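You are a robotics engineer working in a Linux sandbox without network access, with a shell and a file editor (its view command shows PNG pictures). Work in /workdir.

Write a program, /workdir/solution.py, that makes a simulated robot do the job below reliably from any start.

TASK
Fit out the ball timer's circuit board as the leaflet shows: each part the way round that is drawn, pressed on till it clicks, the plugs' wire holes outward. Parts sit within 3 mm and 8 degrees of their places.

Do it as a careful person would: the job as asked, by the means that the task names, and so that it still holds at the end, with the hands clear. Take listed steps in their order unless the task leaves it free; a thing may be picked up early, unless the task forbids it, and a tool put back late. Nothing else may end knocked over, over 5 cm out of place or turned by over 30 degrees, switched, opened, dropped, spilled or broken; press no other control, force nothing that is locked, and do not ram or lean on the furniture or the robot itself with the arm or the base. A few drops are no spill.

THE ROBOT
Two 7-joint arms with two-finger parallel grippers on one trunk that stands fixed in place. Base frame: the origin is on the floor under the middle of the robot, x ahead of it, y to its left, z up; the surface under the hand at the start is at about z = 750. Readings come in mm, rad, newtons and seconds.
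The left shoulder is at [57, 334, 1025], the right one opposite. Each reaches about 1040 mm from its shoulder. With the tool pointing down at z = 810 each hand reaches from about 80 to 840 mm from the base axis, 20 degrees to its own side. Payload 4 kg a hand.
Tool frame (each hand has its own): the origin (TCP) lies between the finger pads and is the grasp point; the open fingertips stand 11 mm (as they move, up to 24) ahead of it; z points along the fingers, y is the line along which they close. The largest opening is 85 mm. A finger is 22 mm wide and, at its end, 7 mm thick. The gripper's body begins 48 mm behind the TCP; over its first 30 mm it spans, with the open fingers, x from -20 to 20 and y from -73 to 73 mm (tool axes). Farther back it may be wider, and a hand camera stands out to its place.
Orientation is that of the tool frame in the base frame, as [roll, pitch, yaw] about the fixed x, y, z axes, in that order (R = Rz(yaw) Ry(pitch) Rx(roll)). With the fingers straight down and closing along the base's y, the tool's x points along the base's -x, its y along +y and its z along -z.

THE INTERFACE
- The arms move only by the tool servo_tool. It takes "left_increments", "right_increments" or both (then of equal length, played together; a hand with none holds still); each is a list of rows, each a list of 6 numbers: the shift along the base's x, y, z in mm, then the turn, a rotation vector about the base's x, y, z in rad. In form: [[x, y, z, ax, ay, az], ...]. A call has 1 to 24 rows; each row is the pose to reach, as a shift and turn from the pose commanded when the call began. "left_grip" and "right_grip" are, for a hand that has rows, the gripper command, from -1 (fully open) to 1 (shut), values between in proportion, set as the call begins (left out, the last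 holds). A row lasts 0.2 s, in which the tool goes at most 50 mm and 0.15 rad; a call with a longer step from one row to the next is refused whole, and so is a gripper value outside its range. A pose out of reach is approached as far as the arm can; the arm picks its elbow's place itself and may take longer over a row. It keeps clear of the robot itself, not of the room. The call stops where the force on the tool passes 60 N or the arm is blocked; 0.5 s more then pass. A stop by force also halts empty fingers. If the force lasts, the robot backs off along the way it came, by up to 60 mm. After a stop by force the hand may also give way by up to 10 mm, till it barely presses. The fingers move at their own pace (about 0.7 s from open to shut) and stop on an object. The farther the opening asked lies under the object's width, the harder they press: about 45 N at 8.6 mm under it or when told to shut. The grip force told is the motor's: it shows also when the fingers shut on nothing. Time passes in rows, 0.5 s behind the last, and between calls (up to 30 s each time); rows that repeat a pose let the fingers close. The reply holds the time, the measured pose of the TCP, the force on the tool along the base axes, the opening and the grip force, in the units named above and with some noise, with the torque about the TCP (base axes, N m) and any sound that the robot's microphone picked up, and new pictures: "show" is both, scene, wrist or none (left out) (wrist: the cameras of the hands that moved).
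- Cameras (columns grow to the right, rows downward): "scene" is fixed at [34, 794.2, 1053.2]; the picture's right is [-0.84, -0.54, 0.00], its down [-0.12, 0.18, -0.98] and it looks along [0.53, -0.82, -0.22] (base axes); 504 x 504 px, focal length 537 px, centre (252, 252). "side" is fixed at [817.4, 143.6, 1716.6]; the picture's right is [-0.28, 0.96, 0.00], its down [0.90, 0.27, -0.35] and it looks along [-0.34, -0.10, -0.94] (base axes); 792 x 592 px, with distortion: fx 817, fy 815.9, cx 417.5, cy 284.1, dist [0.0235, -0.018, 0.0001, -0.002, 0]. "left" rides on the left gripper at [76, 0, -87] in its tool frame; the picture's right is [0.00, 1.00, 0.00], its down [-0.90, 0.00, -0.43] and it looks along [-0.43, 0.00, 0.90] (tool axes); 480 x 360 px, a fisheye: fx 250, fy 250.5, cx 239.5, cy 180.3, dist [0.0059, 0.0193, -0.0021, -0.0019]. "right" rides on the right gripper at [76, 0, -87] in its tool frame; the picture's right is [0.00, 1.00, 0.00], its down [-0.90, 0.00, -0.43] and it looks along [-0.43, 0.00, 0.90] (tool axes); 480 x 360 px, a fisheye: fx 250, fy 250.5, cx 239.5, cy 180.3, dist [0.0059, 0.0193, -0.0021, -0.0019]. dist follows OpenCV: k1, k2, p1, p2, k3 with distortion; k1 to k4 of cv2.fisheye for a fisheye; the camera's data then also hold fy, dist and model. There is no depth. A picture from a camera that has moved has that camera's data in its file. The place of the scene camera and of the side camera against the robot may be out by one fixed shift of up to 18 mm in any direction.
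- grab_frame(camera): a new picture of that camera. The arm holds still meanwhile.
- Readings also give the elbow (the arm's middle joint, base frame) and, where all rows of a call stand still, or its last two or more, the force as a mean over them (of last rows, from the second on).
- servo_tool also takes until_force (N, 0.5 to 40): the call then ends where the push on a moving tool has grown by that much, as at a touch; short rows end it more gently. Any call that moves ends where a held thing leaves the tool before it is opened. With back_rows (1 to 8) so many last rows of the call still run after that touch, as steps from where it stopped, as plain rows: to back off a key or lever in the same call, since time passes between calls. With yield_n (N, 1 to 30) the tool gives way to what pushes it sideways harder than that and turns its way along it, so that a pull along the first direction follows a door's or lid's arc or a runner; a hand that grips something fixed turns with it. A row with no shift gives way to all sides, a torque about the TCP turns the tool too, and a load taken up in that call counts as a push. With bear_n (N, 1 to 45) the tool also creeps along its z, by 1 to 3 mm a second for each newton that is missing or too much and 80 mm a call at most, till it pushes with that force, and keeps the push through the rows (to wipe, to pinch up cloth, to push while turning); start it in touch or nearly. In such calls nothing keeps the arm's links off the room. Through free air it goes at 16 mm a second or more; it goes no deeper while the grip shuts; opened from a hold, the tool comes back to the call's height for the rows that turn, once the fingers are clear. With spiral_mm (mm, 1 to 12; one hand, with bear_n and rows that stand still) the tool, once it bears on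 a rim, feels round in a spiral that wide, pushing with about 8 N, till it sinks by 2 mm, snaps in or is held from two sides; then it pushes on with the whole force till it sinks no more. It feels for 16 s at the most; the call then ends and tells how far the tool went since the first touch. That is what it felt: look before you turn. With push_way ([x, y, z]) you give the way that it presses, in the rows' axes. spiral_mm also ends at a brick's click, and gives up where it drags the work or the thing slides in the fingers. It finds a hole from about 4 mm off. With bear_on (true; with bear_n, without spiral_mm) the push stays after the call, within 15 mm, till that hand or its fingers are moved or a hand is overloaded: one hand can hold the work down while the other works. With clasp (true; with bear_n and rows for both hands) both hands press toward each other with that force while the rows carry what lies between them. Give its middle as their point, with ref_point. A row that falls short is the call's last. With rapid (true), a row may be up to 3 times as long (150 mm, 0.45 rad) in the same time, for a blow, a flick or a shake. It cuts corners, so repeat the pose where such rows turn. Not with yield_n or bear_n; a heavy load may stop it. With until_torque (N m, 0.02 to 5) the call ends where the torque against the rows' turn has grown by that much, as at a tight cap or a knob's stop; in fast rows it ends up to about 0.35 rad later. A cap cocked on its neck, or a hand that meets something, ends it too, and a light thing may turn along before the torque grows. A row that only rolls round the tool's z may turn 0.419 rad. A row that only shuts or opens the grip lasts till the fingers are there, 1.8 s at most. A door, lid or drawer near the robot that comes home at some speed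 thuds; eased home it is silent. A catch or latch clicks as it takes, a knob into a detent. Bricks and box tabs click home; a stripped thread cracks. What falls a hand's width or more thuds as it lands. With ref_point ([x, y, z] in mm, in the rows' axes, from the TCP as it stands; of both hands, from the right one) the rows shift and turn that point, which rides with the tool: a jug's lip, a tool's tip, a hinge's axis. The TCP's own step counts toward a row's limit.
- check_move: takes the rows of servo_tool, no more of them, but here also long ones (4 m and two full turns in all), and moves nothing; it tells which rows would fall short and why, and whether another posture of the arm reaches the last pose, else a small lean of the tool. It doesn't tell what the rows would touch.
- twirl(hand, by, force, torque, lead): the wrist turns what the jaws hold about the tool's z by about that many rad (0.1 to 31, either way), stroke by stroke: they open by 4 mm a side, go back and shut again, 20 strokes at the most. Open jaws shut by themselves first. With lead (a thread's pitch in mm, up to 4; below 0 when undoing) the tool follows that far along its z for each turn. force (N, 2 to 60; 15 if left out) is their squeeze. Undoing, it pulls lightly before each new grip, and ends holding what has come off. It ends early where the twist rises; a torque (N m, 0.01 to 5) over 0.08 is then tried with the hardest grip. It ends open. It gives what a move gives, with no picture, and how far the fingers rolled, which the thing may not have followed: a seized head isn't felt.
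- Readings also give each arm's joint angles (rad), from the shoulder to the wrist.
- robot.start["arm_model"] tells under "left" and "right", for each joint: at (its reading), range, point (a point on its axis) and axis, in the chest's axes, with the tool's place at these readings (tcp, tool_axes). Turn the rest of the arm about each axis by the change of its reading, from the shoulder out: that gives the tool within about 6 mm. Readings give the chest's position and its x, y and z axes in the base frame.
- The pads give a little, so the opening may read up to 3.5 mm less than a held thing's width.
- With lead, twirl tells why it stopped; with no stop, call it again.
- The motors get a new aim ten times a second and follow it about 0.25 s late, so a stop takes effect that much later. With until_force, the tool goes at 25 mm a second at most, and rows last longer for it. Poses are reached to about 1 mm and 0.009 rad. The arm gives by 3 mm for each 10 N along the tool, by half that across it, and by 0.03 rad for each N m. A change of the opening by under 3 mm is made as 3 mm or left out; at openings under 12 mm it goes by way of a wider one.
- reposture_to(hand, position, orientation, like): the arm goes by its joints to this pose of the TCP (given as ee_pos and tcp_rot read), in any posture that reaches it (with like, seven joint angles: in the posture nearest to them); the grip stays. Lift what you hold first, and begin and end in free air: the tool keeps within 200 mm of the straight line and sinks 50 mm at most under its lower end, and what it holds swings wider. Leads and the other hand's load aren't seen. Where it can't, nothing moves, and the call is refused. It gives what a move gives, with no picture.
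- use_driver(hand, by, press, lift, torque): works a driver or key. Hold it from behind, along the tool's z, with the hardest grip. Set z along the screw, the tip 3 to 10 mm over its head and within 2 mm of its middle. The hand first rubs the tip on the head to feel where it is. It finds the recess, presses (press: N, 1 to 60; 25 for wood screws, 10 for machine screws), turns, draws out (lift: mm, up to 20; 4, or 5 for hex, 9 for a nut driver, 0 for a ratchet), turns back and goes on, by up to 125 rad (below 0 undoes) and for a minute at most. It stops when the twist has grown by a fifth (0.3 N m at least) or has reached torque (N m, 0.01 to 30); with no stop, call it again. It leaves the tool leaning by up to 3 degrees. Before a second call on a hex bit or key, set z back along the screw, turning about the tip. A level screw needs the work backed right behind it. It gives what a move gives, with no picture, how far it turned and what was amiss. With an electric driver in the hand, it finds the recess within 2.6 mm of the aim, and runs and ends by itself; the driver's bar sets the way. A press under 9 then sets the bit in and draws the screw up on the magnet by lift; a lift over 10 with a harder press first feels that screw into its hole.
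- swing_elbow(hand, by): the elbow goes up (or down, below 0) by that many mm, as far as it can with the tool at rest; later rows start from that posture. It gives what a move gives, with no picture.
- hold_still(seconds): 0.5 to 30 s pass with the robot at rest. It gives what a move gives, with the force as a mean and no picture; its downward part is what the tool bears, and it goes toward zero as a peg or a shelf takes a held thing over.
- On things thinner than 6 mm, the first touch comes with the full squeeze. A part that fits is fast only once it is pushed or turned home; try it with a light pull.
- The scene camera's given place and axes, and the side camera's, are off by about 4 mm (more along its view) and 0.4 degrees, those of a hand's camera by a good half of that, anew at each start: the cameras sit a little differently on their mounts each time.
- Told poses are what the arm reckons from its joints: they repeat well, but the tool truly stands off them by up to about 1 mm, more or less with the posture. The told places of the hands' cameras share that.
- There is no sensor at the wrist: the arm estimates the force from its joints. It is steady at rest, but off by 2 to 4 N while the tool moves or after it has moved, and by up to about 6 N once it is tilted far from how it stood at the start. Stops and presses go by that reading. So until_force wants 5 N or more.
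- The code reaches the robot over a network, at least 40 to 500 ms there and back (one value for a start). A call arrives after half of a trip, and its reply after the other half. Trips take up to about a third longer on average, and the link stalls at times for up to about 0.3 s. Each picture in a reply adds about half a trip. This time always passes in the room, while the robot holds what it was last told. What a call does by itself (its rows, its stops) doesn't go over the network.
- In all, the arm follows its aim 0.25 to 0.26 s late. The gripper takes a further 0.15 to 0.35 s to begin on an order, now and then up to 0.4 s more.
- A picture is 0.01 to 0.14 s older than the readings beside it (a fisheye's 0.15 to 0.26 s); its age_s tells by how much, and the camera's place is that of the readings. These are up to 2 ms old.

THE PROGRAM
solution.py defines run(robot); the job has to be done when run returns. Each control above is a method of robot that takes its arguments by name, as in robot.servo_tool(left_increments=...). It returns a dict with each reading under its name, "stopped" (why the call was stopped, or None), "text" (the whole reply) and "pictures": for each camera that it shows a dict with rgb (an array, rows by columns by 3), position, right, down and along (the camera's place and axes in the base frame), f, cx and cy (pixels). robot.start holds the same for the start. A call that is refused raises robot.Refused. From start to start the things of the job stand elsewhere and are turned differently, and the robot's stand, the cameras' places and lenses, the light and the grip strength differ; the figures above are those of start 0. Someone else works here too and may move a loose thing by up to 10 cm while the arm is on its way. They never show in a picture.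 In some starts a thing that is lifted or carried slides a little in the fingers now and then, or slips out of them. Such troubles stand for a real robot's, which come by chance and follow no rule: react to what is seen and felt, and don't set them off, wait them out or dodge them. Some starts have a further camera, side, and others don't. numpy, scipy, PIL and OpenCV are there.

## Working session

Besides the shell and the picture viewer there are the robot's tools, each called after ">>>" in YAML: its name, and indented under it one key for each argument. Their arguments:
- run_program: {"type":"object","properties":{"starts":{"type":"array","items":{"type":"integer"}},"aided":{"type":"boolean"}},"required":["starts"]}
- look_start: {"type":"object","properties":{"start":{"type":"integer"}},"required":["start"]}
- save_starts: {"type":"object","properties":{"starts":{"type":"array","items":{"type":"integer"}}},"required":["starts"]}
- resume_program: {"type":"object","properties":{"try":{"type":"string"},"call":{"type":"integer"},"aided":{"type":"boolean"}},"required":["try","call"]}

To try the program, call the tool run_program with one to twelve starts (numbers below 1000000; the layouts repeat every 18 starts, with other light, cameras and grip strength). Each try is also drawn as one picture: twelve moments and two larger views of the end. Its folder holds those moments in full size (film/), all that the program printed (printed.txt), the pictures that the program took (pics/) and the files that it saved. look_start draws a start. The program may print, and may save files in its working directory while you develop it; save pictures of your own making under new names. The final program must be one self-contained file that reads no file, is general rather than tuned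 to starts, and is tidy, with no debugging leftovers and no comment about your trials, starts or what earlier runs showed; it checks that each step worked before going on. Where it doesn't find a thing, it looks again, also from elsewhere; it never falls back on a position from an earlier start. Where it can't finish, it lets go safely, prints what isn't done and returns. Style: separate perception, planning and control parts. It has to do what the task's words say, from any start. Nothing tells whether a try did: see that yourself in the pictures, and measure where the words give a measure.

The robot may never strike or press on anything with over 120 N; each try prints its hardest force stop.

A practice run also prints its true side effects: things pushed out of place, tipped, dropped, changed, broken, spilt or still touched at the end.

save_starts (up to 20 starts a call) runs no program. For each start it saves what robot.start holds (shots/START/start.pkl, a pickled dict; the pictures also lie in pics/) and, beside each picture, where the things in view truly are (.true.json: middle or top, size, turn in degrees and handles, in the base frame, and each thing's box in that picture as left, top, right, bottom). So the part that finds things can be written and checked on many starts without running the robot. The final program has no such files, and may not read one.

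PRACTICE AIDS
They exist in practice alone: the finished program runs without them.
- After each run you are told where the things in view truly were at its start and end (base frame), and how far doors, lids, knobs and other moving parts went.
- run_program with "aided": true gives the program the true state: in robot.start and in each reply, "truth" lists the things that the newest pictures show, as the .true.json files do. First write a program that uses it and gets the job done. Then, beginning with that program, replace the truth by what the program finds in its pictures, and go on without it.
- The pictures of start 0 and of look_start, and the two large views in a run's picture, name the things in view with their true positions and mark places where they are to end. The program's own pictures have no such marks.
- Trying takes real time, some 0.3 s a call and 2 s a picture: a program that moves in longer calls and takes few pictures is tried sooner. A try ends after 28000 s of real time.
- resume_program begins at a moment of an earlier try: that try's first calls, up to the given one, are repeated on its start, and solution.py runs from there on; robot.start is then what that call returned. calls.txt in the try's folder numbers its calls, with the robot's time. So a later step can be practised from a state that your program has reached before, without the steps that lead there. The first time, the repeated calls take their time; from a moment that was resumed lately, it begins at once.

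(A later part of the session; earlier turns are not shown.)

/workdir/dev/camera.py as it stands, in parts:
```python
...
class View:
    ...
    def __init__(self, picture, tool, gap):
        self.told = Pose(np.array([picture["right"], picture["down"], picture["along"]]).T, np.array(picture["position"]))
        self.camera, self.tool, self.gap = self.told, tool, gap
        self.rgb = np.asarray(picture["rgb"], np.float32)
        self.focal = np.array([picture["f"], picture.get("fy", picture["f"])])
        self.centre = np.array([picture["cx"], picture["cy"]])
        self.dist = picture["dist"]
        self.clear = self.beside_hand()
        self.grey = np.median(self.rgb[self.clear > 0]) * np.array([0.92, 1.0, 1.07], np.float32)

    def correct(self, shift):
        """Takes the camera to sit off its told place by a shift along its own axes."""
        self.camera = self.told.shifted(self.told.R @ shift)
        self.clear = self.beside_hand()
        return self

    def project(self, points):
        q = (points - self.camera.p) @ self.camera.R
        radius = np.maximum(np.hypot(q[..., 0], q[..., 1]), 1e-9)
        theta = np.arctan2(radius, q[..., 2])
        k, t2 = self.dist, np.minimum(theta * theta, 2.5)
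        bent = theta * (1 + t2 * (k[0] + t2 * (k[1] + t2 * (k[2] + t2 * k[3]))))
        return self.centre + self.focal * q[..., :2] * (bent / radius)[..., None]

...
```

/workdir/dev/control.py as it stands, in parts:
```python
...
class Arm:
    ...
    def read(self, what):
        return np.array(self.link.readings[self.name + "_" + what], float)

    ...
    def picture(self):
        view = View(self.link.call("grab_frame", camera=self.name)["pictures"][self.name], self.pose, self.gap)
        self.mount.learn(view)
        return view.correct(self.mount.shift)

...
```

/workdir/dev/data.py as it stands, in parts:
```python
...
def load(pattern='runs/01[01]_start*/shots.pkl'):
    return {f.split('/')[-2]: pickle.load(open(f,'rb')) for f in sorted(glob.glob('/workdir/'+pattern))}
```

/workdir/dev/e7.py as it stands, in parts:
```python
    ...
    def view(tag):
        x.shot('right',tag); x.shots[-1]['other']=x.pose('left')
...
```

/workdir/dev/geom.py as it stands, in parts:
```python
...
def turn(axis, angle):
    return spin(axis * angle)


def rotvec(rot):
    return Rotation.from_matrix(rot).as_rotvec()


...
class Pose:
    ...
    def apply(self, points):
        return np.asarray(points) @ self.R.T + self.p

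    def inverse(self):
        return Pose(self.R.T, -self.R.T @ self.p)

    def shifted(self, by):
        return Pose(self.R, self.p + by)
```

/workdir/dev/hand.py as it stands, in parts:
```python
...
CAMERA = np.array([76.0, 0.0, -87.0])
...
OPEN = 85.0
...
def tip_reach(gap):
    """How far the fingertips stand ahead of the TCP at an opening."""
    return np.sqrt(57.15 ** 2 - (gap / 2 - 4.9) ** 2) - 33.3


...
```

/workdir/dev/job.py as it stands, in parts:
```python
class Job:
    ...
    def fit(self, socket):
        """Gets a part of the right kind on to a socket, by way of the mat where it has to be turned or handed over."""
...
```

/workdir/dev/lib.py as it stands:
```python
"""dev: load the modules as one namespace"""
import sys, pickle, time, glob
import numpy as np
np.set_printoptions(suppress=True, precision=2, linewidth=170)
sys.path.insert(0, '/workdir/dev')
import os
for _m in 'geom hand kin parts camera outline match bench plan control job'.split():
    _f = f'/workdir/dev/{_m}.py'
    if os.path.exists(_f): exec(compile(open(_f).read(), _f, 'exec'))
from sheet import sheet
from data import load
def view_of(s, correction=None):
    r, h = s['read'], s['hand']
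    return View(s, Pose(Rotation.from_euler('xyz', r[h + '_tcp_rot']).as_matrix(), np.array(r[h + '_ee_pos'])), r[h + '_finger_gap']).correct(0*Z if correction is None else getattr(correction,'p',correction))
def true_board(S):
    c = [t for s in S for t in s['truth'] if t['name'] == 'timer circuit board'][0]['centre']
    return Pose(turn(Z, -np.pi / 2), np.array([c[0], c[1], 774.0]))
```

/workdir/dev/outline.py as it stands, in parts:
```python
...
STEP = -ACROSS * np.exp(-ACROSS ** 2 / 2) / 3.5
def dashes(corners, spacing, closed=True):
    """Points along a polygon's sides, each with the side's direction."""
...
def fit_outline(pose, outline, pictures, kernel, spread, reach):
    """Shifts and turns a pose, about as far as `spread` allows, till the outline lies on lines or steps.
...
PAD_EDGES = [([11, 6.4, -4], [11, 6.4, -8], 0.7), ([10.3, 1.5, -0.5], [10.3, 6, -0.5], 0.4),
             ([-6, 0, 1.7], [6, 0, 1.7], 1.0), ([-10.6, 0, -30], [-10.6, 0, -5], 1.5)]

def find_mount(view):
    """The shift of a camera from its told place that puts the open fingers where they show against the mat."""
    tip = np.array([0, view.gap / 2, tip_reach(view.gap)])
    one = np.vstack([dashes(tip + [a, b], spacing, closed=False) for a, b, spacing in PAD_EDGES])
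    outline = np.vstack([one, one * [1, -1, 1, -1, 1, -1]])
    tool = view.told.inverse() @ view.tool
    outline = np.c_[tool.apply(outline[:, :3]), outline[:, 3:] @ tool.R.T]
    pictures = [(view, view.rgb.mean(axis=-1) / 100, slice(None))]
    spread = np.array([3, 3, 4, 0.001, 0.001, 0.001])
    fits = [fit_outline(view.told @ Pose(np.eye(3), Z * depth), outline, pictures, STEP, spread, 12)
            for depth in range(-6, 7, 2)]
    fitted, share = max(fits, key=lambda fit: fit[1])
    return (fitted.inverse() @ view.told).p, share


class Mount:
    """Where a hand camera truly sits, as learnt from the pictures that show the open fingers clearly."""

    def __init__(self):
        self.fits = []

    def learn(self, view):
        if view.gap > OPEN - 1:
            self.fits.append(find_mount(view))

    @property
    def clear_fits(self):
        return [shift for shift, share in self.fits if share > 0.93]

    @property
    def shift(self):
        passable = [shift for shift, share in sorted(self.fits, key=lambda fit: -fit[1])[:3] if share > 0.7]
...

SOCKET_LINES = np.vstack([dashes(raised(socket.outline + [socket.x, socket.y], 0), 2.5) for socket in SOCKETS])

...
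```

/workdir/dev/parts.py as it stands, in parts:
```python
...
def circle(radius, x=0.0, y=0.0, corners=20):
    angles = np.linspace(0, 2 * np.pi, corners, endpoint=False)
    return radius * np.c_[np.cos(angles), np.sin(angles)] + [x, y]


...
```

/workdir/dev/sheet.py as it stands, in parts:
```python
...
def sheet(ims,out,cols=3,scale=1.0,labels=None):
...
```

```bash
cd /workdir/runs; grep -E "==|   P |   F |   E |FAILED|NOT THERE|plan .* seat" 013_start22/log.txt | sed -E 's/ +/ /g; s/\[ /[/g; s/\. / /g; s/\.\]/]/g; s/ \[\]$//; s/ cost.*//' | cut -c1-150
```

```text
23 == DISPLAY
78 plan L seat lean 10>10 w50+16
112 P (1.2, 0) [1 -1 9.5] t0 y1 -> [0 0 5.5] t0 y0 tool [-0.2 0.6 5.9] f [-0.6 0.2 0.4]
117 P (2.4, 0) [3 -1 8.5] t3 y0 -> [3 0 6.5] t4 y0 tool [2.5 0.3 7.5] f [-0.8 -2.8 -0.9]
122 P (3.6, 0) [4 -1 8.5] t3 y0 -> [4 0 6.5] t3 y0 tool [3.8 0.8 7.3] f [0.9 0.3 0.7]
126 P (0, 1.2) [0 1 9.5] t3 y0 -> [0 0 7.5] t3 y0 tool [-0.5 0.5 8.4] f [0.9 -0.4 1.5]
131 P (0, 2.4) [0 2 8.5] t3 y0 -> [1 2 6.5] t3 y0 tool [0.1 2.6 7.6] f [-1.3 -0.2 0.4]
136 P (0, 3.6) [0 2 8.5] t3 y0 -> [1 3 6.5] t3 y0 tool [0.6 3.8 7.5] f [0.9 1.4 0.5]
140 P (0, 0) [0 -1 9.5] t3 y0 -> [0 0 5.5] t3 y0 tool [-0.5 0.3 6.4] f [-0.6 -0.5 1 ]
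142 F 10 [0 0 4.5] t3 y0 [-2.2 -4.1 8.8]
143 F 16 [0 0 3.5] t3 y0 [-2.9 -5.9 12.8]
144 F 22 [0 0 0.5] t2 y0 [-3.3 -6.1 17.6]
147 E [0 0 0.5] t2 y0
147 == CONTROLLER
166 plan R seat lean -10>-10 w45+16
206 P (1.2, 0) [0 -2 11] t1 y0 -> [0 0 5] t1 y0 tool [1.4 1.2 3.9] f [-0.8 1.1 4.5]
212 P (2.4, 0) [1 -2 13] t1 y0 -> [0 -1 5] t2 y0 tool [1.9 0.5 3.7] f [-0 -0.7 5.8]
217 P (3.6, 0) [2 -2 13] t2 y0 -> [-1 0 5] t2 y0 tool [2 0.6 4.2] f [-1.9 2.4 1.3]
222 P (0, 1.2) [-3 1 12] t2 y0 -> [-3 1 6] t2 y0 tool [-0.5 1.3 5.1] f [-1.5 -1.3 2 ]
228 P (0, 2.4) [-3 1 11] t2 y0 -> [-2 2 6] t2 y0 tool [0.2 2.6 5.1] f [0.5 -0.5 0.6]
233 P (0, 3.6) [-3 3 11] t2 y0 -> [-3 3 6] t2 y0 tool [-0.2 3.5 5.1] f [0.7 -0.8 1.8]
238 P (0, 0) [-3 -1 11] t2 y0 -> [-3 0 6] t2 y0 tool [-0.2 0.3 5.2] f [1.5 -1.3 0.2]
239 F 10 [-3 -1 6] t2 y0 [2.4 -3.9 9.8]
240 F 16 [-3 -1 6] t2 y0 [3.8 -5.8 15.5]
241 F 22 [-3 -1 6] t1 y0 [5.1 -7.7 21 ]
242 F 30 [-3 0 6] t5 y0 [4.6 -7.2 24.8]
244 F 40 [-3 1 6] t8 y-1 [6.4 -8 32.8]
262 E [-0 0.9 34 ] t8 y4
286 plan L seat lean 0>-0 w45+16
325 P (1.2, 0) [1 -0.1 10 ] t0 y0 -> [-0 -0.1 5 ] t0 y0 tool [0.1 0.5 5 ] f [-3.3 -1 1.8]
330 P (2.4, 0) [2 -0.1 10 ] t0 y-1 -> [3 -0.1 6 ] t0 y0 tool [2.6 0.4 5.8] f [1 0.9 -1.3]
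336 P (3.6, 0) [4 0.8 10 ] t0 y0 -> [4 -0.2 6 ] t0 y0 tool [3.5 0.3 5.7] f [-3 0.1 -1 ]
340 P (0, 1.2) [-1 0.9 10 ] t0 y0 -> [-1 -0.1 6 ] t0 y0 tool [-0 0.6 5.9] f [1.6 1.6 3.5]
345 P (0, 2.4) [-2 1.9 10 ] t0 y0 -> [-1 0 6] t1 y1 tool [-0.1 1 5.4] f [0.8 -1 1.2]
350 P (0, 3.6) [0 2 11] t0 y1 -> [-1 2 6] t0 y1 tool [0.3 3.2 5.9] f [-1.4 0.7 -0.2]
355 P (0, 0) [-1 -1 10] t0 y1 -> [-1 0 5] t0 y1 tool [-0.1 0.8 4.8] f [-0.2 0.5 1.6]
356 F 10 [-1 0 5] t0 y1 [-2.2 -1.9 9.6]
357 F 16 [-1 0 3] t0 y1 [-2.2 -4.1 14.1]
358 F 22 [-1 0 1] t2 y1 [-1.4 -4.1 15.2]
362 E [-1 0 1] t2 y1
362 == FEED
381 plan R seat lean 10>10 w19+16
413 P (1.2, 0) [2 -1 11] t1 y0 -> [1 -1 6] t1 y0 tool [0.7 0.6 5.3] f [-1.3 0.7 -0.3]
419 P (2.4, 0) [2 -2 11] t0 y0 -> [3 -1 6] t1 y0 tool [3 0.3 5.3] f [0.6 -0.4 0.7]
424 P (3.6, 0) [4 -2 11] t1 y0 -> [4 -2 6] t0 y0 tool [3.5 0.5 5.4] f [0.7 -0.4 1.3]
428 P (0, 1.2) [1 -1 11] t1 y0 -> [0 0 8] t1 y0 tool [-0.3 1.5 7 ] f [-0.3 -0.6 0.6]
433 P (0, 2.4) [0 1 11] t1 y0 -> [-1 0 6] t0 y1 tool [-1.2 2.5 5 ] f [-2.4 1.2 2.2]
437 P (0, 3.6) [0 1 10] t1 y0 -> [0 1 8] t1 y0 tool [-0.2 3 6.7] f [-1.2 -0.5 -1.3]
442 P (0, 0) [0 -3 11] t0 y1 -> [1 -2 6] t0 y0 tool [0.1 0.2 5.5] f [0.5 -0.8 2 ]
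443 F 10 [-1 0 5] t1 y0 [-0.3 1.8 10.1]
444 F 16 [-1 0 3] t1 y0 [1.4 -0.6 15 ]
445 F 22 [-1 0 0] t1 y0 [1.8 -3.3 18.4]
449 E [-1 0 0] t0 y0
449 == LIFT
460 plan R seat lean 0>-0 w19+16
490 P (0, 0) [0 -1 10] t1 y0 -> [-1 0 5] t1 y0 tool [-0.5 1 4.6] f [0.6 -1.2 0.8]
491 F 10 [-1 0 5] t1 y0 [3 -5.4 9.7]
492 F 16 [-1 0 3] t1 y0 [3.9 -6.8 13.4]
493 F 22 [-1 0 0] t1 y0 [5.2 -9.9 19 ]
496 E [0 0 0] t0 y0
496 == RED
564 plan L seat lean 10>10 w13+16
603 P (1.2, 0) [1 -1 9] t1 y38 -> [-1 0 6] t1 y39 tool [0.2 0.3 6.6] f [0.3 0.3 0.2]
608 P (2.4, 0) [2 0 9] t1 y39 -> [2 -1 6] t1 y39 tool [2.8 -0.3 7.1] f [-1.7 0.1 -0.3]
613 P (3.6, 0) [2 -1 8] t1 y39 -> [3 0 6] t1 y39 tool [3.5 0.4 7.1] f [-0.4 -1.1 -0.7]
618 P (0, 1.2) [-1 1 9] t0 y39 -> [-1 0 5] t0 y39 tool [-0.1 0.4 6.3] f [-0.4 0.9 1.7]
623 P (0, 2.4) [-1 3 9] t1 y39 -> [-1 3 6] t1 y39 tool [0.1 3 7.2] f [1.5 -0.1 2.3]
628 P (0, 3.6) [-2 4 9] t8 y39 -> [-1 4 6] t8 y39 tool [0 3.8 6.8] f [-1.8 1.5 -0.6]
633 P (0, 0) [-1 1 8] t8 y39 -> [-1 1 5] t4 y40 tool [0.1 1 6.8] f [0.2 1.5 2.3]
634 F 10 [-1 1 5] t4 y40 [-2.4 -0.4 7.5]
635 F 16 [-1 1 0] t4 y40 [-2 -2.4 8.9]
638 E [-1 0 0] t2 y40
638 == GREEN
759 plan R seat lean -10>-10 w13+16
786 P (0, 0) [-2 1 9] t4 y-39 -> [-1 2 7] t10 y-38 tool [1.2 0.4 8.1] f [1.7 0.7 1.7]
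787 F 10 [-1 2 5] t10 y-38 [4.1 -2.1 8.6]
788 F 16 [-1 2 3] t10 y-38 [4.9 -4 12.9]
789 F 22 [0 2 2] t10 y-38 [6.9 -7.5 21.1]
790 F 30 [0 2 0] t10 y-38 [9.3 -9.3 25.6]
794 E [0 1 0] t5 y-38
794 == SPEED
813 plan L seat lean 0>0 w20+16
840 P (1.2, 0) [2 1 9.5] t0 y159 -> [1 0 5.5] t0 y159 tool [0.5 -0.1 5.2] f [1 1.1 1.1]
844 P (2.4, 0) [2 0 10.5] t0 y159 -> [0.4 -0 7.5] t0 y159 tool [0.8 -0.1 6.9] f [-0.8 -3.4 2.5]
849 P (3.6, 0) [3.4 0.9 10.5] t0 y162 -> [3.4 0.9 6.5] t0 y162 tool [3.7 -0.2 5.7] f [-0.8 -0.7 0.2]
854 P (0, 1.2) [-1.6 2 11.5] t1 y162 -> [0.4 1 5.5] t5 y163 tool [0.5 0.7 5 ] f [-0.7 -0.1 0.6]
860 P (0, 2.4) [0.4 3 10.5] t5 y164 -> [0.4 3 5.5] t5 y163 tool [0.5 2.2 4.9] f [1.3 0.7 0.2]
865 P (0, 3.6) [-0.6 4 10.5] t5 y163 -> [-1.6 4 5.5] t5 y164 tool [0 3.3 5.3] f [-0.5 1.5 1.9]
869 P (0, 0) [-1.6 1 10.5] t5 y163 -> [-0.6 1 7.5] t5 y163 tool [0.2 0.4 6.8] f [-2.4 0.3 -0.4]
870 F 10 [-0.6 1 4.5] t5 y164 [-0.7 -1.1 9 ]
871 F 16 [0.4 1 3.5] t5 y164 [-1.4 -2 13.1]
872 F 22 [-0.6 1 0.5] t2 y166 [-2 -3.5 15.6]
875 E [-0.6 1 0.5] t1 y166
875 == BUZZER
888 plan L seat lean 0>0 w16+16
915 P (1.2, 0) [-0.7 -3.7 9 ] t0 y97 -> [0.3 -2.7 6 ] t0 y97 tool [1.7 -0.1 7.7] f [-0.6 -0.2 0.9]
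920 P (2.4, 0) [1.3 -2.8 8 ] t0 y97 -> [0.3 -2.7 6 ] t0 y97 tool [2.5 0.6 7.8] f [-0.2 0.3 0.4]
925 P (3.6, 0) [2.3 -3.8 8 ] t0 y97 -> [2.3 -2.8 6 ] t0 y97 tool [3.8 0.4 8 ] f [1.1 -1.8 0.4]
930 P (0, 1.2) [-1.7 -1.7 8 ] t1 y98 -> [-0.7 -0.7 6 ] t6 y99 tool [0.6 2.3 7.1] f [-2.1 0.9 2.6]
934 P (0, 2.4) [-0.7 -0.7 9 ] t7 y99 -> [0.3 -0.7 5 ] t7 y99 tool [0.7 2 7 ] f [0.6 -1.1 1.9]
939 P (0, 3.6) [-0.6 0.3 9 ] t7 y99 -> [0.4 0.3 6 ] t1 y102 tool [0.6 3.2 7 ] f [-1.4 -1.5 -2.1]
944 P (0, 0) [-0.7 -2.7 9 ] t1 y102 -> [-0.7 -2.7 6 ] t1 y102 tool [-0.1 0.6 7.5] f [-1.1 0.7 2.9]
945 F 10 [-0.7 -2.7 6 ] t1 y102 [-0.5 1.2 8.6]
946 F 16 [-0.7 -2.7 6 ] t1 y102 [-2.3 -1.4 15 ]
947 F 22 [-0.7 -2.7 6 ] t1 y103 [-3.5 -3.2 20.2]
948 F 30 [-0.7 -3.7 3 ] t39 y115 [-2.8 -3.3 18 ]
949 F 40 [-0.7 -3.7 3 ] t37 y115 [-6.3 -8.1 29.6]
968 E [4 -10 32] t37 y111
1034 plan L seat lean 0>0 w16+16
1061 P (1.2, 0) [1 -2 10] t0 y99 -> [1 -2 6] t0 y99 tool [1.8 0.6 6.6] f [0.8 -1.9 0.2]
1066 P (2.4, 0) [1 -2 9] t0 y99 -> [2 -2 6] t0 y99 tool [2.2 0.2 6.4] f [-2.9 -1 0.7]
1070 P (3.6, 0) [3 -2 9] t0 y99 -> [4 -3 6] t0 y99 tool [4.3 -0.7 6.5] f [0.2 0.4 2.1]
1075 P (0, 1.2) [-1 -1 9] t0 y99 -> [0 0 5] t5 y101 tool [0.8 2.2 5.5] f [1.6 -2.2 0.6]
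1080 P (0, 2.4) [0 0 9] t4 y101 -> [0 0 5] t4 y101 tool [0.4 2.1 5.6] f [0.5 0.9 0.4]
1085 P (0, 3.6) [-1 1 11] t5 y101 -> [0 0 6] t1 y101 tool [0.6 2.8 5.7] f [0.9 -2.8 1.5]
1090 P (0, 0) [0 -2 9] t1 y102 -> [0 -2 6] t1 y102 tool [0.4 0.2 6.2] f [0.6 -1.7 -1.1]
1092 F 10 [0 -2 6] t1 y102 [-0.3 -3.9 5.2]
1093 F 16 [0 -2 6] t1 y102 [-1 -5.4 11.4]
1094 F 22 [0 0 2] t8 y104 [-1.5 -2.4 10.4]
1095 F 30 [0 0 0] t1 y106 [-1.2 -5.8 17.5]
1098 E [0 0 0] t0 y106
1098 == YELLOW
1112 plan L seat lean 0>-0 w13+16
1143 P (1.2, 0) [1 0 8.5] t1 y0 -> [0 0 7.5] t0 y0 tool [0.3 0.5 9 ] f [-1.8 -1 0.9]
1147 P (2.4, 0) [1 0 8.5] t1 y1 -> [1 0 7.5] t1 y1 tool [1 0.5 9.2] f [-2.3 -1.4 -0.5]
1152 P (3.6, 0) [3 0 8.5] t1 y0 -> [3 0 6.5] t1 y1 tool [3.1 0.7 7.9] f [-0 -0 0.1]
1156 P (0, 1.2) [0 0 8.5] t1 y0 -> [0 0 7.5] t1 y0 tool [0.3 0.3 8.8] f [0.5 -0 1 ]
1160 P (0, 2.4) [0 2 8.5] t1 y1 -> [0 2 6.5] t1 y1 tool [0.2 2.9 7.7] f [-0.4 0.1 2.2]
1165 P (0, 3.6) [0 2 8.5] t1 y0 -> [0 3 6.5] t1 y0 tool [0.3 3.5 7.7] f [0 1.1 -0.4]
1170 P (0, 0) [0 -1 7.5] t1 y1 -> [0 0 5.5] t1 y1 tool [0.3 0.2 7.1] f [-0.7 0.7 2 ]
1171 F 10 [0 0 3.5] t1 y1 [-0.9 -0.6 7.6]
1172 F 16 [0 0 -0.5] t1 y1 [-0.8 -2.6 9.6]
1176 E [0 0 -0.5] t0 y1
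1176 == WHITE
1188 plan L seat lean 0>0 w13+16
1220 P (0, 0) [0 1 7.5] t0 y0 -> [0 0 7.5] t1 y0 tool [0 -0.7 8.8] f [1.7 -1.8 -0.1]
1221 F 10 [0 0 5.5] t1 y0 [1.2 -4.8 8.2]
1222 F 16 [0 0 -0.5] t1 y0 [-0.8 -3.9 7.9]
1226 E [0 0 -0.5] t0 y0
1226 == GATE A
1245 plan R seat lean -10>-10 w15+16
1275 P (1.2, 0) [-1 1 10.5] t1 y1 -> [0 1 5.5] t1 y0 tool [1.9 0.7 4.8] f [-0.6 1.6 1.8]
1280 P (2.4, 0) [0 0 11.5] t1 y0 -> [0 1 5.5] t1 y0 tool [1.9 0.6 4.7] f [0.8 1.5 0.7]
1285 P (3.6, 0) [1 0 11.5] t1 y0 -> [0 1 5.5] t1 y0 tool [1.9 0.7 5 ] f [-2.1 -0.6 1.5]
1290 P (0, 1.2) [-2 1 9.5] t1 y0 -> [0 1 5.5] t0 y0 tool [1.8 0.6 5.3] f [0.5 2.2 -0.6]
1295 P (0, 2.4) [-1 3 10.5] t1 y1 -> [-2 2 6.5] t1 y0 tool [0.1 2.2 5.9] f [-0.5 -1.1 -0.1]
1300 P (0, 3.6) [-2 3 10.5] t1 y0 -> [-2 4 6.5] t1 y0 tool [0.3 3.9 5.6] f [-1 0.4 0.3]
1305 P (0, 0) [-2 -1 10.5] t1 y0 -> [-2 0 6.5] t1 y0 tool [0.3 -0.5 5.9] f [-0.1 -0.6 1.8]
1306 F 10 [-2 0 6.5] t1 y0 [0.9 -3 8.9]
1307 F 16 [-3 0 6.5] t1 y0 [1.3 -3.9 15 ]
1308 F 22 [-3 0 6.5] t1 y0 [2.2 -6.5 21.2]
1310 F 30 [-3 0 6.5] t1 y0 [3.5 -9.6 28.6]
1311 F 40 [-4 1 6.5] t6 y0 [-0.3 -4.4 26.4]
1329 E [2.5 0.4 34.5] t6 y3
1352 plan R seat lean 10>10 w15+16
1385 P (1.2, 0) [1.5 -0.6 10.5] t0 y-1 -> [-0.5 -0.6 5.5] t0 y0 tool [-0.4 -0 4.2] f [-1.2 -0.4 -0.4]
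1390 P (2.4, 0) [2.5 -0.6 10.5] t0 y0 -> [2.5 -0.6 6.5] t0 y-1 tool [2.2 0.6 5.2] f [-0.6 -1.8 1.8]
1395 P (3.6, 0) [3.5 0.4 10.5] t0 y-1 -> [3.5 -0.6 6.5] t0 y0 tool [3.4 0.3 5.3] f [0.7 0.8 1.4]
1400 P (0, 1.2) [-0.5 0.4 10.5] t0 y0 -> [-0.5 -0.6 5.5] t0 y-1 tool [-0.6 0.1 4.9] f [-1.3 -1 1.2]
1404 P (0, 2.4) [0.4 2.4 11.5] t0 y0 -> [0.4 2.4 6.5] t0 y-1 tool [0.1 2.8 5.4] f [-0.9 1.5 2.3]
1410 P (0, 3.6) [0.4 3.4 10.5] t0 y-1 -> [-0.6 3.4 6.5] t0 y-1 tool [-0.7 3.7 5.5] f [0.8 0.4 0.6]
1415 P (0, 0) [0.5 -0.6 10.5] t0 y-1 -> [-0.5 -0.6 5.5] t0 y0 tool [-0.7 0.3 4.6] f [-0.8 -1.4 0.2]
1416 F 10 [-0.5 -0.6 4.5] t0 y0 [1.1 -5.2 8.6]
1417 F 16 [-0.5 -0.6 3.5] t0 y0 [2.2 -7.3 12.5]
1418 F 22 [-0.5 -0.6 -0.5] t0 y0 [3 -9.5 15.8]
1421 E [-0.5 -0.6 -0.5] t0 y0
1421 == GATE B
1432 plan R seat lean 0>0 w16+16
1471 P (0, 0) [-0.8 0.3 9.5] t1 y0 -> [-0.8 -0.7 7.5] t1 y0 tool [0.9 -0.3 7.6] f [2.8 -1.6 -0.1]
1472 F 10 [0.2 -0.6 5.5] t1 y0 [5.2 -3.9 5.8]
1474 F 16 [0.2 -0.6 3.5] t1 y0 [6 -5.6 10.9]
1475 F 22 [0.2 0.4 -0.5] t1 y0 [7.2 -6.5 13.7]
1478 E [0.2 -0.6 -0.5] t0 y0
```

```bash
cd /workdir/runs; grep -E "==|   P \(0, 0|   F 2|   F 3|   F 4|   E |FAILED|NOT THERE|plan .* seat" 013_start39/log.txt | sed -E 's/ +/ /g; s/\[ /[/g; s/\. / /g; s/\.\]/]/g; s/ \[\]$//; s/ cost.*//; s/ tool.*//' | cut -c1-150 | paste -sd'|' | sed 's/|\([0-9]* ==\)/\n\1/g' ; echo; for r in 013_start22 013_start39; do grep -E "survey|end real" $r/log.txt | sed -E 's/.*\] \[\(/[(/'; done
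```

```text
27 == DISPLAY|68 plan L seat lean 20>20 w50+16|128 P (0, 0) [0 0 9.5] t0 y1 -> [0 0 5.5] t0 y0|131 F 22 [0 0 -0.5] t0 y0 [-2.7 -8 14.9]|134 E [0 0 0.5] t0 y0
134 == CONTROLLER|153 plan R seat lean 40>40 w45+16|216 P (0, 0) [-1 -1 12] t2 y1 -> [-0 -2 6] t2 y0|219 F 22 [-0 0 3] t1 y0 [3.2 -6.4 15.8]|220 F 30 [-1 0 0] t1 y0 [5.1 -9.4 22.5]|223 E [-1 0 0] t1 y0
223 == FEED|243 plan L seat lean 30>30 w19+16|300 P (0, 0) [-1 -1 10] t0 y-1 -> [0 0 6] t0 y-1|303 F 22 [0 0 0] t0 y-1 [-2.1 -6.7 15.1]|307 E [0 0 0] t0 y-1
307 == LIFT|323 plan R seat lean 30>30 w19+16|356 P (0, 0) [0 1 11] t1 y0 -> [0 0 6] t0 y0|359 F 22 [0 0 3] t0 y0 [3.3 -6.6 14.6]|360 F 30 [0 0 0] t0 y0 [4.7 -10.5 21.9]|364 E [0 0 0] t0 y0
364 == RED|472 plan L seat lean -30>-30 w13+16|533 P (0, 0) [-1 0 13] t3 y187 -> [0 0 5] t3 y187|538 E [0 0 0] t1 y187
538 == GREEN|669 plan L seat lean 20>20 w13+16|704 P (0, 0) [-1 -2 7] t1 y9 -> [0 -1 5] t3 y10|709 E [0 -1 0] t1 y10
709 == SPEED|718 plan L seat lean 10>10 w20+16|779 P (0, 0) [-1 -2 7.5] t2 y7 -> [-0 -1 5.5] t2 y6|782 F 22 [-0 0 0.5] t2 y5 [-3.4 -6.7 15 ]|785 E [-0 0 0.5] t1 y5
785 == BUZZER|796 plan L seat lean -20>-20 w16+16|856 P (0, 0) [0 3 9] t1 y131 -> [0 2 6] t1 y131|859 F 22 [0 4 6] t4 y131 [-1.7 -5.2 19.2]|860 F 30 [0 6 3] t39 y140 [-1.1 -2.9 22 ]|861 F 40 [0 9 1] t44 y140 [-3.2 -0.6 26.8]|875 E [-0.6 15.7 36 ] t48 y141|922 plan L seat lean -20>-20 w16+16|989 P (0, 0) [-2.4 0.7 10 ] t5 y119 -> [-0.4 0.7 5 ] t4 y119|992 F 22 [-0.3 -0.3 0 ] t3 y119 [-1.4 -8.4 16.9]|995 E [-0.3 -0.3 0 ] t2 y119
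995 == YELLOW|1014 plan L seat lean 10>10 w13+16|1067 P (0, 0) [-0.4 -0.2 9.5] t2 y270 -> [-0.4 -0.2 5.5] t2 y270|1072 E [-0.4 -0.2 -0.5] t1 y270
1072 == WHITE|1079 plan L seat lean -10>-10 w13+16|1115 P (0, 0) [-1.3 -1.7 10.5] t1 y270 -> [-0.4 0.4 5.5] t0 y270|1121 E [-0.4 0.4 -0.5] t0 y270
1121 == GATE A|1174 plan L seat lean -30>-30 w15+16|1233 P (0, 0) [-0.5 -0.6 9.5] t0 y0 -> [-0.5 -0.6 5.5] t0 y0|1236 F 22 [0.5 -0.6 2.5] t1 y0 [-2.3 -6.4 17.5]|1237 F 30 [0.5 0.4 -0.5] t1 y0 [-3.4 -10.3 22.9]|1241 E [0.5 0.4 -0.5] t0 y0
1241 == GATE B|1310 plan R seat lean -20>-20 w15+16|1339 P (0, 0) [-0.8 1.3 12.5] t1 y0 -> [0.2 0.4 7.5] t1 y0|1342 F 22 [0.2 0.4 2.5] t1 y0 [4 -12 15.9]|1343 F 30 [0.2 0.4 -0.5] t1 y0 [7 -13.4 21.8]|1347 E [0.2 0.4 -0.5] t0 y0

[(array([-0.5, -0.1,  5.2]), 1), (array([-0. , -2.4,  6.3]), 3)]
1489 end real 2016 pics 79 [(array([0.3, 1.2, 5.5]), 16), (array([-0.6, -2.5,  6.2]), 10)]
[(array([ 0.6, -3.8, -0.1]), 4), (array([ 0.5, -0.5,  2.4]), 3)]
1354 end real 1823 pics 80 [(array([ 0.7, -3. ,  0.4]), 18), (array([ 0.3, -0.3,  2.4]), 13)]
```

```bash
cd /workdir/runs; grep -E "==|ident|pick #|seat #|board share" 013_start22/log.txt | sed -E 's/ +/ /g; s/\[ /[/g; s/\. / /g; s/\.\]/]/g; s/ moved.*was / was /; s/tilt [0-9/]* dyaw -?[0-9]*//g; s/moved.*yaw//; s/margin [0-9a-z]*//; s/^[0-9]* //' | paste -sd' ' | sed 's/ \(==\)/\n\1/g' | cut -c1-900
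```

```text
board share 0.32  90.5 err [-2.3 -6.9 -2.5] board share 0.81  -90.2 err [-0.8 0.8 0.3]
== DISPLAY board share 0.86  -90.2 err [0.1 0.1 0.4] ident #8 n2 q 0.56  err [-0.2 0.2 1.1]  pick #9 q 0.56 was err [-0.2 0.2 1.1]  | now err [0.1 0.5 1.1]  board share 0.81  -89.8 err [-0 -0.6 0.6] seat #10 q 0.49 was err [0.6 0.4 0.7]  | now err [0.6 0.9 0.7] 
== CONTROLLER ident #12 n2 q 0.63  err [-0.3 1.5 -0.6]  pick #13 q 0.67 was err [-0.3 1.5 -0.6]  | now err [-1.3 -0.3 -0.6]  board share 0.82  -90.0 err [-0.7 2.3 0.4] seat #14 q 0.52 was err [1.1 1.1 -0.8]  | now err [0.6 2.6 -1.3]  ident #16 n2 q 0.68  err [0 1.7 0.1]  pick #17 q 0.66 was err [0 1.7 0.1]  | now err [0.3 0.2 0.1]  board share 0.81  -89.2 err [-0.4 -0.1 0.6] seat #18 q 0.54 was err [-0.5 0.1 0.4]  | now err [-0.7 -0.1 0.6] 
== FEED ident #20 n2 q 0.82  err [0.1 0.7 -0.4]  pick #21 q 0.85 was err [0.1 0.7 -0.4]  | now err [0.1 1.2 -0.4]  board share 0.91  -89.6 err [-1.5 -0 0.6] seat #22 q 0.54 was err [0.6 0.8 -0.9]  | now err [-1.2 -1 -0 ] 
== LIFT ident #24 n2 q 0.81  err [-0.3 -0.2 0.1]  pick #25 q 0.85 was err [-0.3 -0.2 0.1]  | now err [-0.5 0.1 0.1]  board share 0.89  -89.6 err [-1.4 0.6 0.2] seat #26 q 0.49 was err [-0.4 1.1 -0.2]  | now err [-1.1 0.1 0.3] 
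== RED ident #28 n2 q 0.85  err [-0.4 0.4 0.5]  pick #29 q 0.82 was err [-0.4 0.4 0.5]  | now err [-1.1 -0.1 0.5]  ident #31 n2 q 0.77  err [-0.7 0.5 1.4]  pick #32 q 0.77 was err [-0.7 0.5 1.4]  | now err [-1 0.7 1.4]  board share 0.89  -89.3 err [0.2 -0.5 0.5] seat #33 q 0.52 was err [0.8 0.7 1.6]  | now err [1 0.9 1.5] 
== GREEN ident #35 n2 q 0.82  err [0.3 0.3 -0.5]  pick #36 q 0.85 was err [0.3 0.3 -0.5]  | now err [-0.5 0.8 -0.5]  ident #38 n2 q 0.83  err [-0.4 0.5 -0.5]  pick #39 q 0.83 was err [-0.4 0.5 -0.5]  | now err [-1.6 0 -0.5]  ident #41 n2 q 0.77  err [-0.4 -0.1 0.1]  pick #42 q 0.77 was err [-0.4 -0.1 0.1]  | now err [-1.7 1.4 0.1]  board share 0.93  -89.6 err [-0.5 2.6 0.3] seat #43 q 0.45 was err [-1.8 1.3 1.4]  | now err [-2.5 3.3 0.7] 
== SPEED ident #45 n2 q 0.76  err [0.6 0.5 1.1]  pick #46 q 0.82 was err [0.6 0.5 1.1]  | now err [0.3 0.8 1.1]  board share 0.84  -89.4 err [0.8 0.4 0.1] seat #47 q 0.64 was err [0.3 1 -0.1]  | now err [0.5 1 0 ] 
== BUZZER ident #49 n2 q 0.77  err [1 0.2 1.1]  pick #50 q 0.73 was err [1 0.2 1.1]  | now err [-0 0.2 1.1]  board share 0.50  -89.6 err [-2.8 1.4 -0.2] seat #51 q 0.44 was err [-0.3 0.5 1.5]  | now err [-1.4 1.5 0.6]  ident #53 n2 q 0.73  err [0.4 -0 0.6]  ident #53 n2 q 0.72  err [0.2 -0 0.9]  ident #54 n3 q 0.68  err [0.4 -0 0.9]  ident #55 n4 q 0.68  err [0.2 -0 1.1]  ident #56 n5 q 0.64  err [0.4 -0 0.9]  pick #57 q 0.68 was err [0.4 -0 0.9]  | now err [-0.1 -0 0.9]  board share 0.53  -89.7 err [-3.2 1.1 0.2] seat #58 q 0.47 was err [-1.4 0.5 0.7]  | now err [-1.2 1.5 0.9] 
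== YELLOW ident #60 n2 q 0.82  err [-0.2 0.1 1.4]  pick #61 q 0.88 was err [-0.2 0.1 1.4]  | now err [-0.7 0.4 1.4]  board share 0.84  -89.3 err [0.2 1 0.1] seat #62 q 0.31 was err [0 0.2 2.2]  | now err [0.8 -0 1.5] 
== WHITE ident #64 n2 q 0.90  err [-0.8 0.9 1.9]  pick #65 q 1.02 was err [-0.8 0.9 1.9]  | now err [-0.3 -0.6 1.9]  board share 0.72  -89.6 err [0.7 0.6 0 ] seat #66 q 0.19 was err [-0.7 0.7 1.3]  | now err [-0.9 0.4 1.1] 
== GATE A ident #68 n2 q 0.86  err [-0.2 0.1 0.6]  pick #69 q 0.89 was err [-0.2 0.1 0.6]  | now err [0.1 -0.1 0.6]  board share 0.90  -89.6 err [-0.5 2.8 0.4] seat #70 q 0.55 was err [0.3 0.3 0.4]  | now err [-0.7 2.3 -0.7]  ident #72 n2 q 0.84  err [-0.4 1.1 -0.1]  pick #73 q 0.84 was err [-0.4 1.1 -0.1]  | now err [-1.9 -0.2 -0.1]  board share 0.93  -91.5 err [-1.3 0.4 0.2] seat #74 q 0.43 was err [-1 -0 -0.5]  | now err [-1.2 -1.5 -0.4] 
== GATE B ident #76 n2 q 0.84  err [-0.7 -0 0.9]  pick #77 q 0.85 was err [-0.7 -0 0.9]  | now err [-2.5 -0 0.9]  board share 0.83  -91.3 err [0.4 1 -0 ] seat #78 q 0.46 was err [-0.3 0.1 0.1]  | now err [-1 1.3 -0.7] 
```

```bash
cd /workdir/dev; cat sheet.py data.py; cat > /tmp/a1.py <<'EOF'
import sys; sys.path.insert(0,'/workdir/dev')
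from lib import *
S=pickle.load(open('/workdir/runs/013_start22/shots.pkl','rb'))
for k,s in enumerate(S):
    if s['hand']=='right' and k<48:
        v=view_of(s)
        if v.gap>84:
            sh,share=find_mount(v); print(k,s['tag'],sh,round(share,2), 'lean',round(np.degrees(np.arctan2(v.tool.R[2,0],-v.tool.R[2,2]))))
EOF
python3 /tmp/a1.py
```

```text
import pickle,sys,cv2,numpy as np
def sheet(ims,out,cols=3,scale=1.0,labels=None):
    ims=[cv2.resize(i,None,fx=scale,fy=scale,interpolation=cv2.INTER_CUBIC) for i in ims]
    h=max(i.shape[0] for i in ims); w=max(i.shape[1] for i in ims); rows=(len(ims)+cols-1)//cols
    W=np.zeros((rows*h,cols*w,3),np.uint8)
    for k,i in enumerate(ims):
        i=np.ascontiguousarray(i)
        if labels: cv2.putText(i,str(labels[k]),(4,14),cv2.FONT_HERSHEY_SIMPLEX,.5,(255,0,255),1,cv2.LINE_AA)
        W[k//cols*h:k//cols*h+i.shape[0],k%cols*w:k%cols*w+i.shape[1]]=i
    cv2.imwrite(out,W[...,::-1])
if __name__=='__main__':
    S=pickle.load(open(sys.argv[1],'rb')); idx=eval(sys.argv[2]); cols=int(sys.argv[3]); sc=float(sys.argv[4])
    flip=len(sys.argv)>5
    sheet([S[i]['rgb'][::-1,::-1] if flip else S[i]['rgb'] for i in idx],'/tmp/s.png',cols,sc,[f"{i} {S[i].get('tag','')}" for i in idx])
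import pickle, glob, numpy as np
def load(pattern='runs/01[01]_start*/shots.pkl'):
    return {f.split('/')[-2]: pickle.load(open(f,'rb')) for f in sorted(glob.glob('/workdir/'+pattern))}
0  [-0.47 -0.03  5.18] 0.91 lean 40
1 survey [-0.26 -0.07  5.5 ] 1.0 lean 25
2 survey [-0.56 -0.09  4.88] 0.88 lean 25
3 survey [-0.46 -0.02  5.36] 0.88 lean 25
11 inspect [0.39 1.06 5.27] 1.0 lean 0
12 inspect [0.69 1.05 5.56] 1.0 lean 30
13 pick [-0.5  -0.06  5.  ] 0.81 lean -10
15 inspect [0.16 1.93 5.35] 0.67 lean 0
16 inspect [0.06 2.05 5.26] 0.93 lean 30
19 inspect [0.2  1.45 5.13] 1.0 lean 0
20 inspect [0.52 1.36 5.66] 0.98 lean 30
21 pick [0.1  2.22 5.97] 1.0 lean 10
23 inspect [0.14 0.76 5.36] 1.0 lean 0
24 inspect [0.39 0.98 5.75] 0.95 lean 15
25 pick [0.45 0.65 5.46] 0.86 lean 0
34 inspect [-0.29  1.29  5.8 ] 0.9 lean 0
35 inspect [0.32 1.44 5.51] 1.0 lean 30
36 pick [0.23 0.95 5.18] 0.67 lean 58
37 inspect [0.3  1.45 5.68] 0.95 lean 0
38 inspect [0.46 1.31 5.45] 0.83 lean 30
39 pick [-0.96  0.48  5.87] 0.75 lean 58
40 inspect [0.42 1.28 5.58] 0.92 lean 0
41 inspect [0.47 1.25 5.37] 0.8 lean 30
42 pick [-1.2   1.49  6.1 ] 0.68 lean -10
```

```bash
cd /workdir/dev; cat > /tmp/a2.py <<'EOF'
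import sys; sys.path.insert(0,'/workdir/dev')
from lib import *
S=pickle.load(open('/workdir/runs/013_start22/shots.pkl','rb'))
ims=[]
for k in (1,11,16,21):
    v=view_of(S[k]); rel=v.tool.inverse()@v.told
    print(k,rel.p,np.degrees(rotvec(rel.R)),v.gap)
    sh,share=find_mount(v); v.correct(sh)
    tip = np.array([0, v.gap / 2, tip_reach(v.gap)])
    one = np.vstack([dashes(tip + [a, b], sp, closed=False) for a, b, sp in PAD_EDGES])[:,:3]
    row=[]
    for side in (1,-1):
        px=v.project(v.tool.apply(one*[1,side,1]))
        x0,y0=(120 if px[:,0].mean()<240 else 290),195
        c=cv2.resize(np.clip(255*(v.rgb[y0:y0+110,x0:x0+70]/255)**0.6,0,255).astype(np.uint8),None,fx=4,fy=4,interpolation=cv2.INTER_CUBIC)
        for p in px: cv2.circle(c,(int((p[0]-x0+.5)*4),int((p[1]-y0+.5)*4)),1,(255,0,0),-1)
        ims.append(c)
sheet(ims,'/tmp/s.png',4)
EOF
python3 /tmp/a2.py
```

```text
1 [ 74.91  -0.44 -87.75] [-19.97 -20.03  88.28] 85.3
11 [ 75.73  -1.25 -87.15] [-20.02 -19.93  88.29] 85.3
16 [ 76.65  -0.76 -86.56] [-19.98 -20.03  88.31] 85.3
21 [ 77.01  -0.91 -87.16] [-20.02 -19.95  88.29] 85.3
```

View /tmp/s.png

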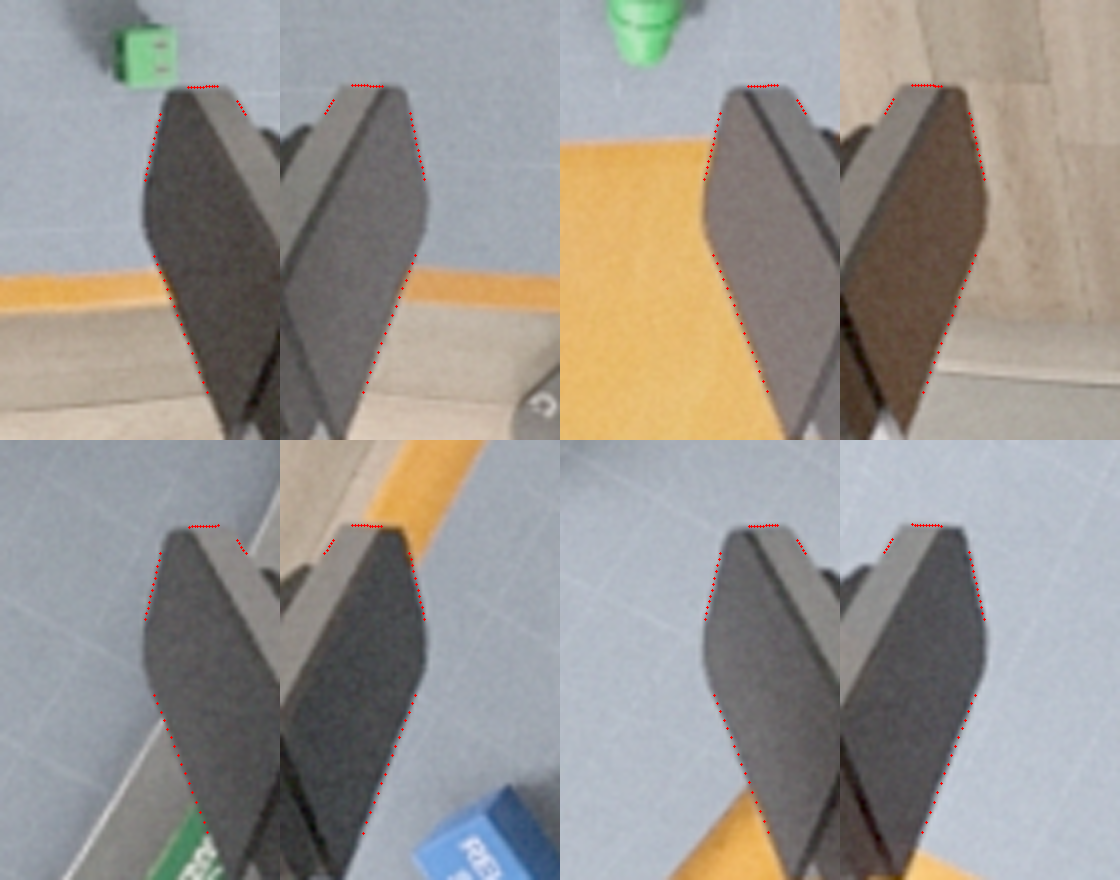

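```bash
cd /workdir/dev; cat > /tmp/a3.py <<'EOF'
import sys; sys.path.insert(0,'/workdir/dev')
from lib import *
for name,S in load('runs/01[23]_*/shots.pkl').items():
  for hand in ('left','right'):
    V=[view_of(s) for s in S if s['hand']==hand]
    A=np.vstack([np.c_[v.tool.R,np.eye(3)] for v in V]); b=np.hstack([v.told.p-v.tool.p for v in V])
    x,*_=np.linalg.lstsq(A,b,rcond=None); r=(A@x-b).reshape(-1,3)
    rel=np.array([(v.tool.inverse()@v.told).p for v in V])
    print(name,hand,len(V),'rel std',rel.std(0),'fit',x,'res',r.std(0))
EOF
python3 /tmp/a3.py
```

```text
012_start0 left 38 rel std [0.44 0.29 0.16] fit [ 75.7    0.   -87.02   0.33   0.08   1.02] res [0.15 0.18 0.14]
012_start0 right 33 rel std [0.5  0.66 0.29] fit [ 75.69  -0.02 -86.97   0.26   1.     0.17] res [0.19 0.16 0.21]
012_start1 left 19 rel std [0.4  0.34 0.27] fit [ 75.67   0.   -86.7    0.19   0.13   1.23] res [0.17 0.25 0.19]
012_start1 right 98 rel std [0.55 0.43 0.28] fit [ 75.67   0.   -86.85  -0.34   0.74   0.3 ] res [0.18 0.22 0.24]
013_start22 left 39 rel std [0.52 0.34 0.29] fit [ 75.66  -0.05 -86.82   0.05   0.38   1.39] res [0.2  0.2  0.22]
013_start22 right 40 rel std [0.73 0.64 0.33] fit [ 75.75  -0.   -87.01  -1.11   0.35   0.19] res [0.21 0.19 0.26]
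013_start39 left 53 rel std [0.39 0.31 0.27] fit [ 75.67   0.02 -86.89   0.08   0.27   0.91] res [0.17 0.21 0.23]
013_start39 right 27 rel std [0.47 0.45 0.3 ] fit [ 75.68  -0.   -86.92  -0.66   0.4    0.21] res [0.14 0.16 0.26]
```

```bash
cd /workdir/dev; python3 - <<'EOF'
import re
s=open('camera.py').read()
s=s.replace('''        self.told = Pose(np.array([picture["right"], picture["down"], picture["along"]]).T, np.array(picture["position"]))
        self.camera, self.tool, self.gap = self.told, tool, gap
''','''        self.camera = Pose(np.array([picture["right"], picture["down"], picture["along"]]).T, np.array(picture["position"]))
        self.tool, self.gap = tool, gap
''')
s=s.replace('''    def correct(self, shift):
        """Takes the camera to sit off its told place by a shift along its own axes."""
        self.camera = self.told.shifted(self.told.R @ shift)
''','''    def correct(self, place):
        """Takes the camera to sit at this place in the tool frame."""
        self.camera = Pose(self.camera.R, self.tool.apply(place))
''')
open('camera.py','w').write(s)
s=open('outline.py').read()
a=s.index('def find_mount'); b=s.index('SOCKET_LINES =')
s=s[:a]+'''def find_mount(view):
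    """The camera's place in the tool frame that puts the open fingers where they show, and the share of their edges that fit."""
    tip = np.array([0, view.gap / 2, tip_reach(view.gap)])
    one = np.vstack([dashes(tip + [a, b], spacing, closed=False) for a, b, spacing in PAD_EDGES])
    outline = np.vstack([one, one * [1, -1, 1, -1, 1, -1]])
    pictures = [(view, view.rgb.mean(axis=-1) / 100, slice(None))]
    spread = np.array([4, 4, 4, 0.0001, 0.0001, 0.0001])
    fits = [fit_outline(view.tool.shifted(view.camera.R[:, 2] * depth), outline, pictures, STEP, spread, 12)
            for depth in range(-8, 9, 2)]
    fitted, share = max(fits, key=lambda fit: fit[1])
    return fitted.inverse().apply(view.camera.p), share


class Mount:
    """Where a hand camera truly sits, as learnt from the pictures that show the open fingers most clearly."""

    def __init__(self):
        self.fits = []

    def learn(self, view):
        if view.gap > OPEN - 1:
            self.fits.append(find_mount(view))

    @property
    def place(self):
        best = max((share for _, share in self.fits), default=0)
        clear = [place for place, share in self.fits if share > max(best - 0.12, 0.6)]
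        return np.median(clear or [CAMERA], axis=0)


'''+s[b:]
open('outline.py','w').write(s)
s=open('lib.py').read()
s=s.replace(".correct(0*Z if correction is None else getattr(correction,'p',correction))","\ndef view_of(s, place=None):\n    v=raw_view(s)\n    return v if place is None else v.correct(place)").replace("def view_of(s, correction=None):","def raw_view(s):")
s+='''def mounts(S):
    M={h:Mount() for h in ('left','right')}
    for s in S: M[s['hand']].learn(raw_view(s))
    return M
def board_of(s):
    t=[t for t in s['truth'] if t['name']=='timer circuit board']
    return Pose(turn(Z,np.radians(t[0]['yaw'])),np.array([*t[0]['centre'][:2],774.])) if t else None
'''
open('lib.py','w').write(s)
EOF
cat > /tmp/a4.py <<'EOF'
import sys; sys.path.insert(0,'/workdir/dev')
from lib import *
out={}
for name,S in load('runs/01[23]_*/shots.pkl').items():
  M=mounts(S); out[name]={h:m.place for h,m in M.items()}
  for h,m in M.items():
    P=np.array([p for p,_ in m.fits]); sh=np.array([s for _,s in m.fits]); e=np.linalg.norm(P-m.place,axis=1)
    print(name,h,m.place,[(f'>{lo}',int(((sh>lo)&(sh<=hi)).sum()),*np.round([np.median(e[(sh>lo)&(sh<=hi)]),e[(sh>lo)&(sh<=hi)].max()],1).tolist()) for lo,hi in((.93,1),(.85,.93),(.75,.85),(.6,.75),(0,.6)) if ((sh>lo)&(sh<=hi)).any()], 'first', np.round(e[:4],1), sh[:4])
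pickle.dump(out,open('/tmp/mounts.pkl','wb'))
EOF
python3 /tmp/a4.py
```

```text
012_start0 left [ 77.19   2.21 -88.71] [('>0.93', 1, 0.0, 0.0), ('>0.85', 1, 0.0, 0.0), ('>0.75', 8, 0.2, 0.9), ('>0.6', 18, 0.6, 9.6), ('>0', 3, 1.1, 7.0)] first [0.1 0.1 0.1 0. ] [0.8  0.82 0.83 0.91]
012_start0 right [ 77.49  -1.85 -87.28] [('>0.93', 15, 0.2, 0.4), ('>0.85', 6, 0.2, 0.4), ('>0.75', 4, 0.1, 0.2), ('>0.6', 2, 0.3, 0.3), ('>0', 1, 0.6, 0.6)] first [0.2 0.2 0.2 0.1] [0.83 1.   1.   0.88]
012_start1 left [ 75.16   0.73 -86.08] [('>0.93', 8, 0.1, 0.3), ('>0.85', 2, 0.1, 0.2), ('>0.75', 2, 0.4, 0.5), ('>0.6', 7, 0.4, 0.5)] first [0.1 0.  0.3 0.1] [1. 1. 1. 1.]
012_start1 right [ 75.05   0.51 -83.43] [('>0.93', 55, 0.2, 0.4), ('>0.85', 7, 0.1, 0.2), ('>0.75', 3, 0.4, 0.4), ('>0.6', 6, 0.4, 6.4), ('>0', 4, 4.0, 7.1)] first [0.1 0.3 0.1 0.1] [0.98 1.   0.86 0.9 ]
013_start22 left [ 75.7   -0.71 -81.45] [('>0.93', 10, 0.2, 0.5), ('>0.85', 2, 0.2, 0.3), ('>0.75', 3, 0.2, 0.2), ('>0.6', 16, 0.4, 0.6)] first [0.1 0.1 0.2 0. ] [0.97 0.98 0.94 0.82]
013_start22 right [ 72.51  -0.8  -82.69] [('>0.93', 17, 0.2, 0.2), ('>0.85', 7, 0.2, 0.3), ('>0.75', 3, 0.2, 0.3), ('>0.6', 5, 0.1, 0.4), ('>0', 1, 15.8, 15.8)] first [0.2 0.1 0.3 0.2] [0.91 1.   0.89 0.88]
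013_start39 left [ 75.44   0.24 -85.28] [('>0.93', 13, 0.1, 0.5), ('>0.85', 2, 0.3, 0.3), ('>0.75', 3, 0.2, 0.6), ('>0.6', 22, 0.4, 13.8), ('>0', 3, 6.7, 6.8)] first [0.2 0.1 0.  0.2] [1.   0.97 1.   0.83]
013_start39 right [ 78.45   0.12 -85.51] [('>0.93', 18, 0.2, 0.3), ('>0.85', 3, 0.2, 0.3), ('>0.6', 3, 0.3, 0.3)] first [0.3 0.2 0.3 0.2] [1.   1.   0.94 0.94]
```

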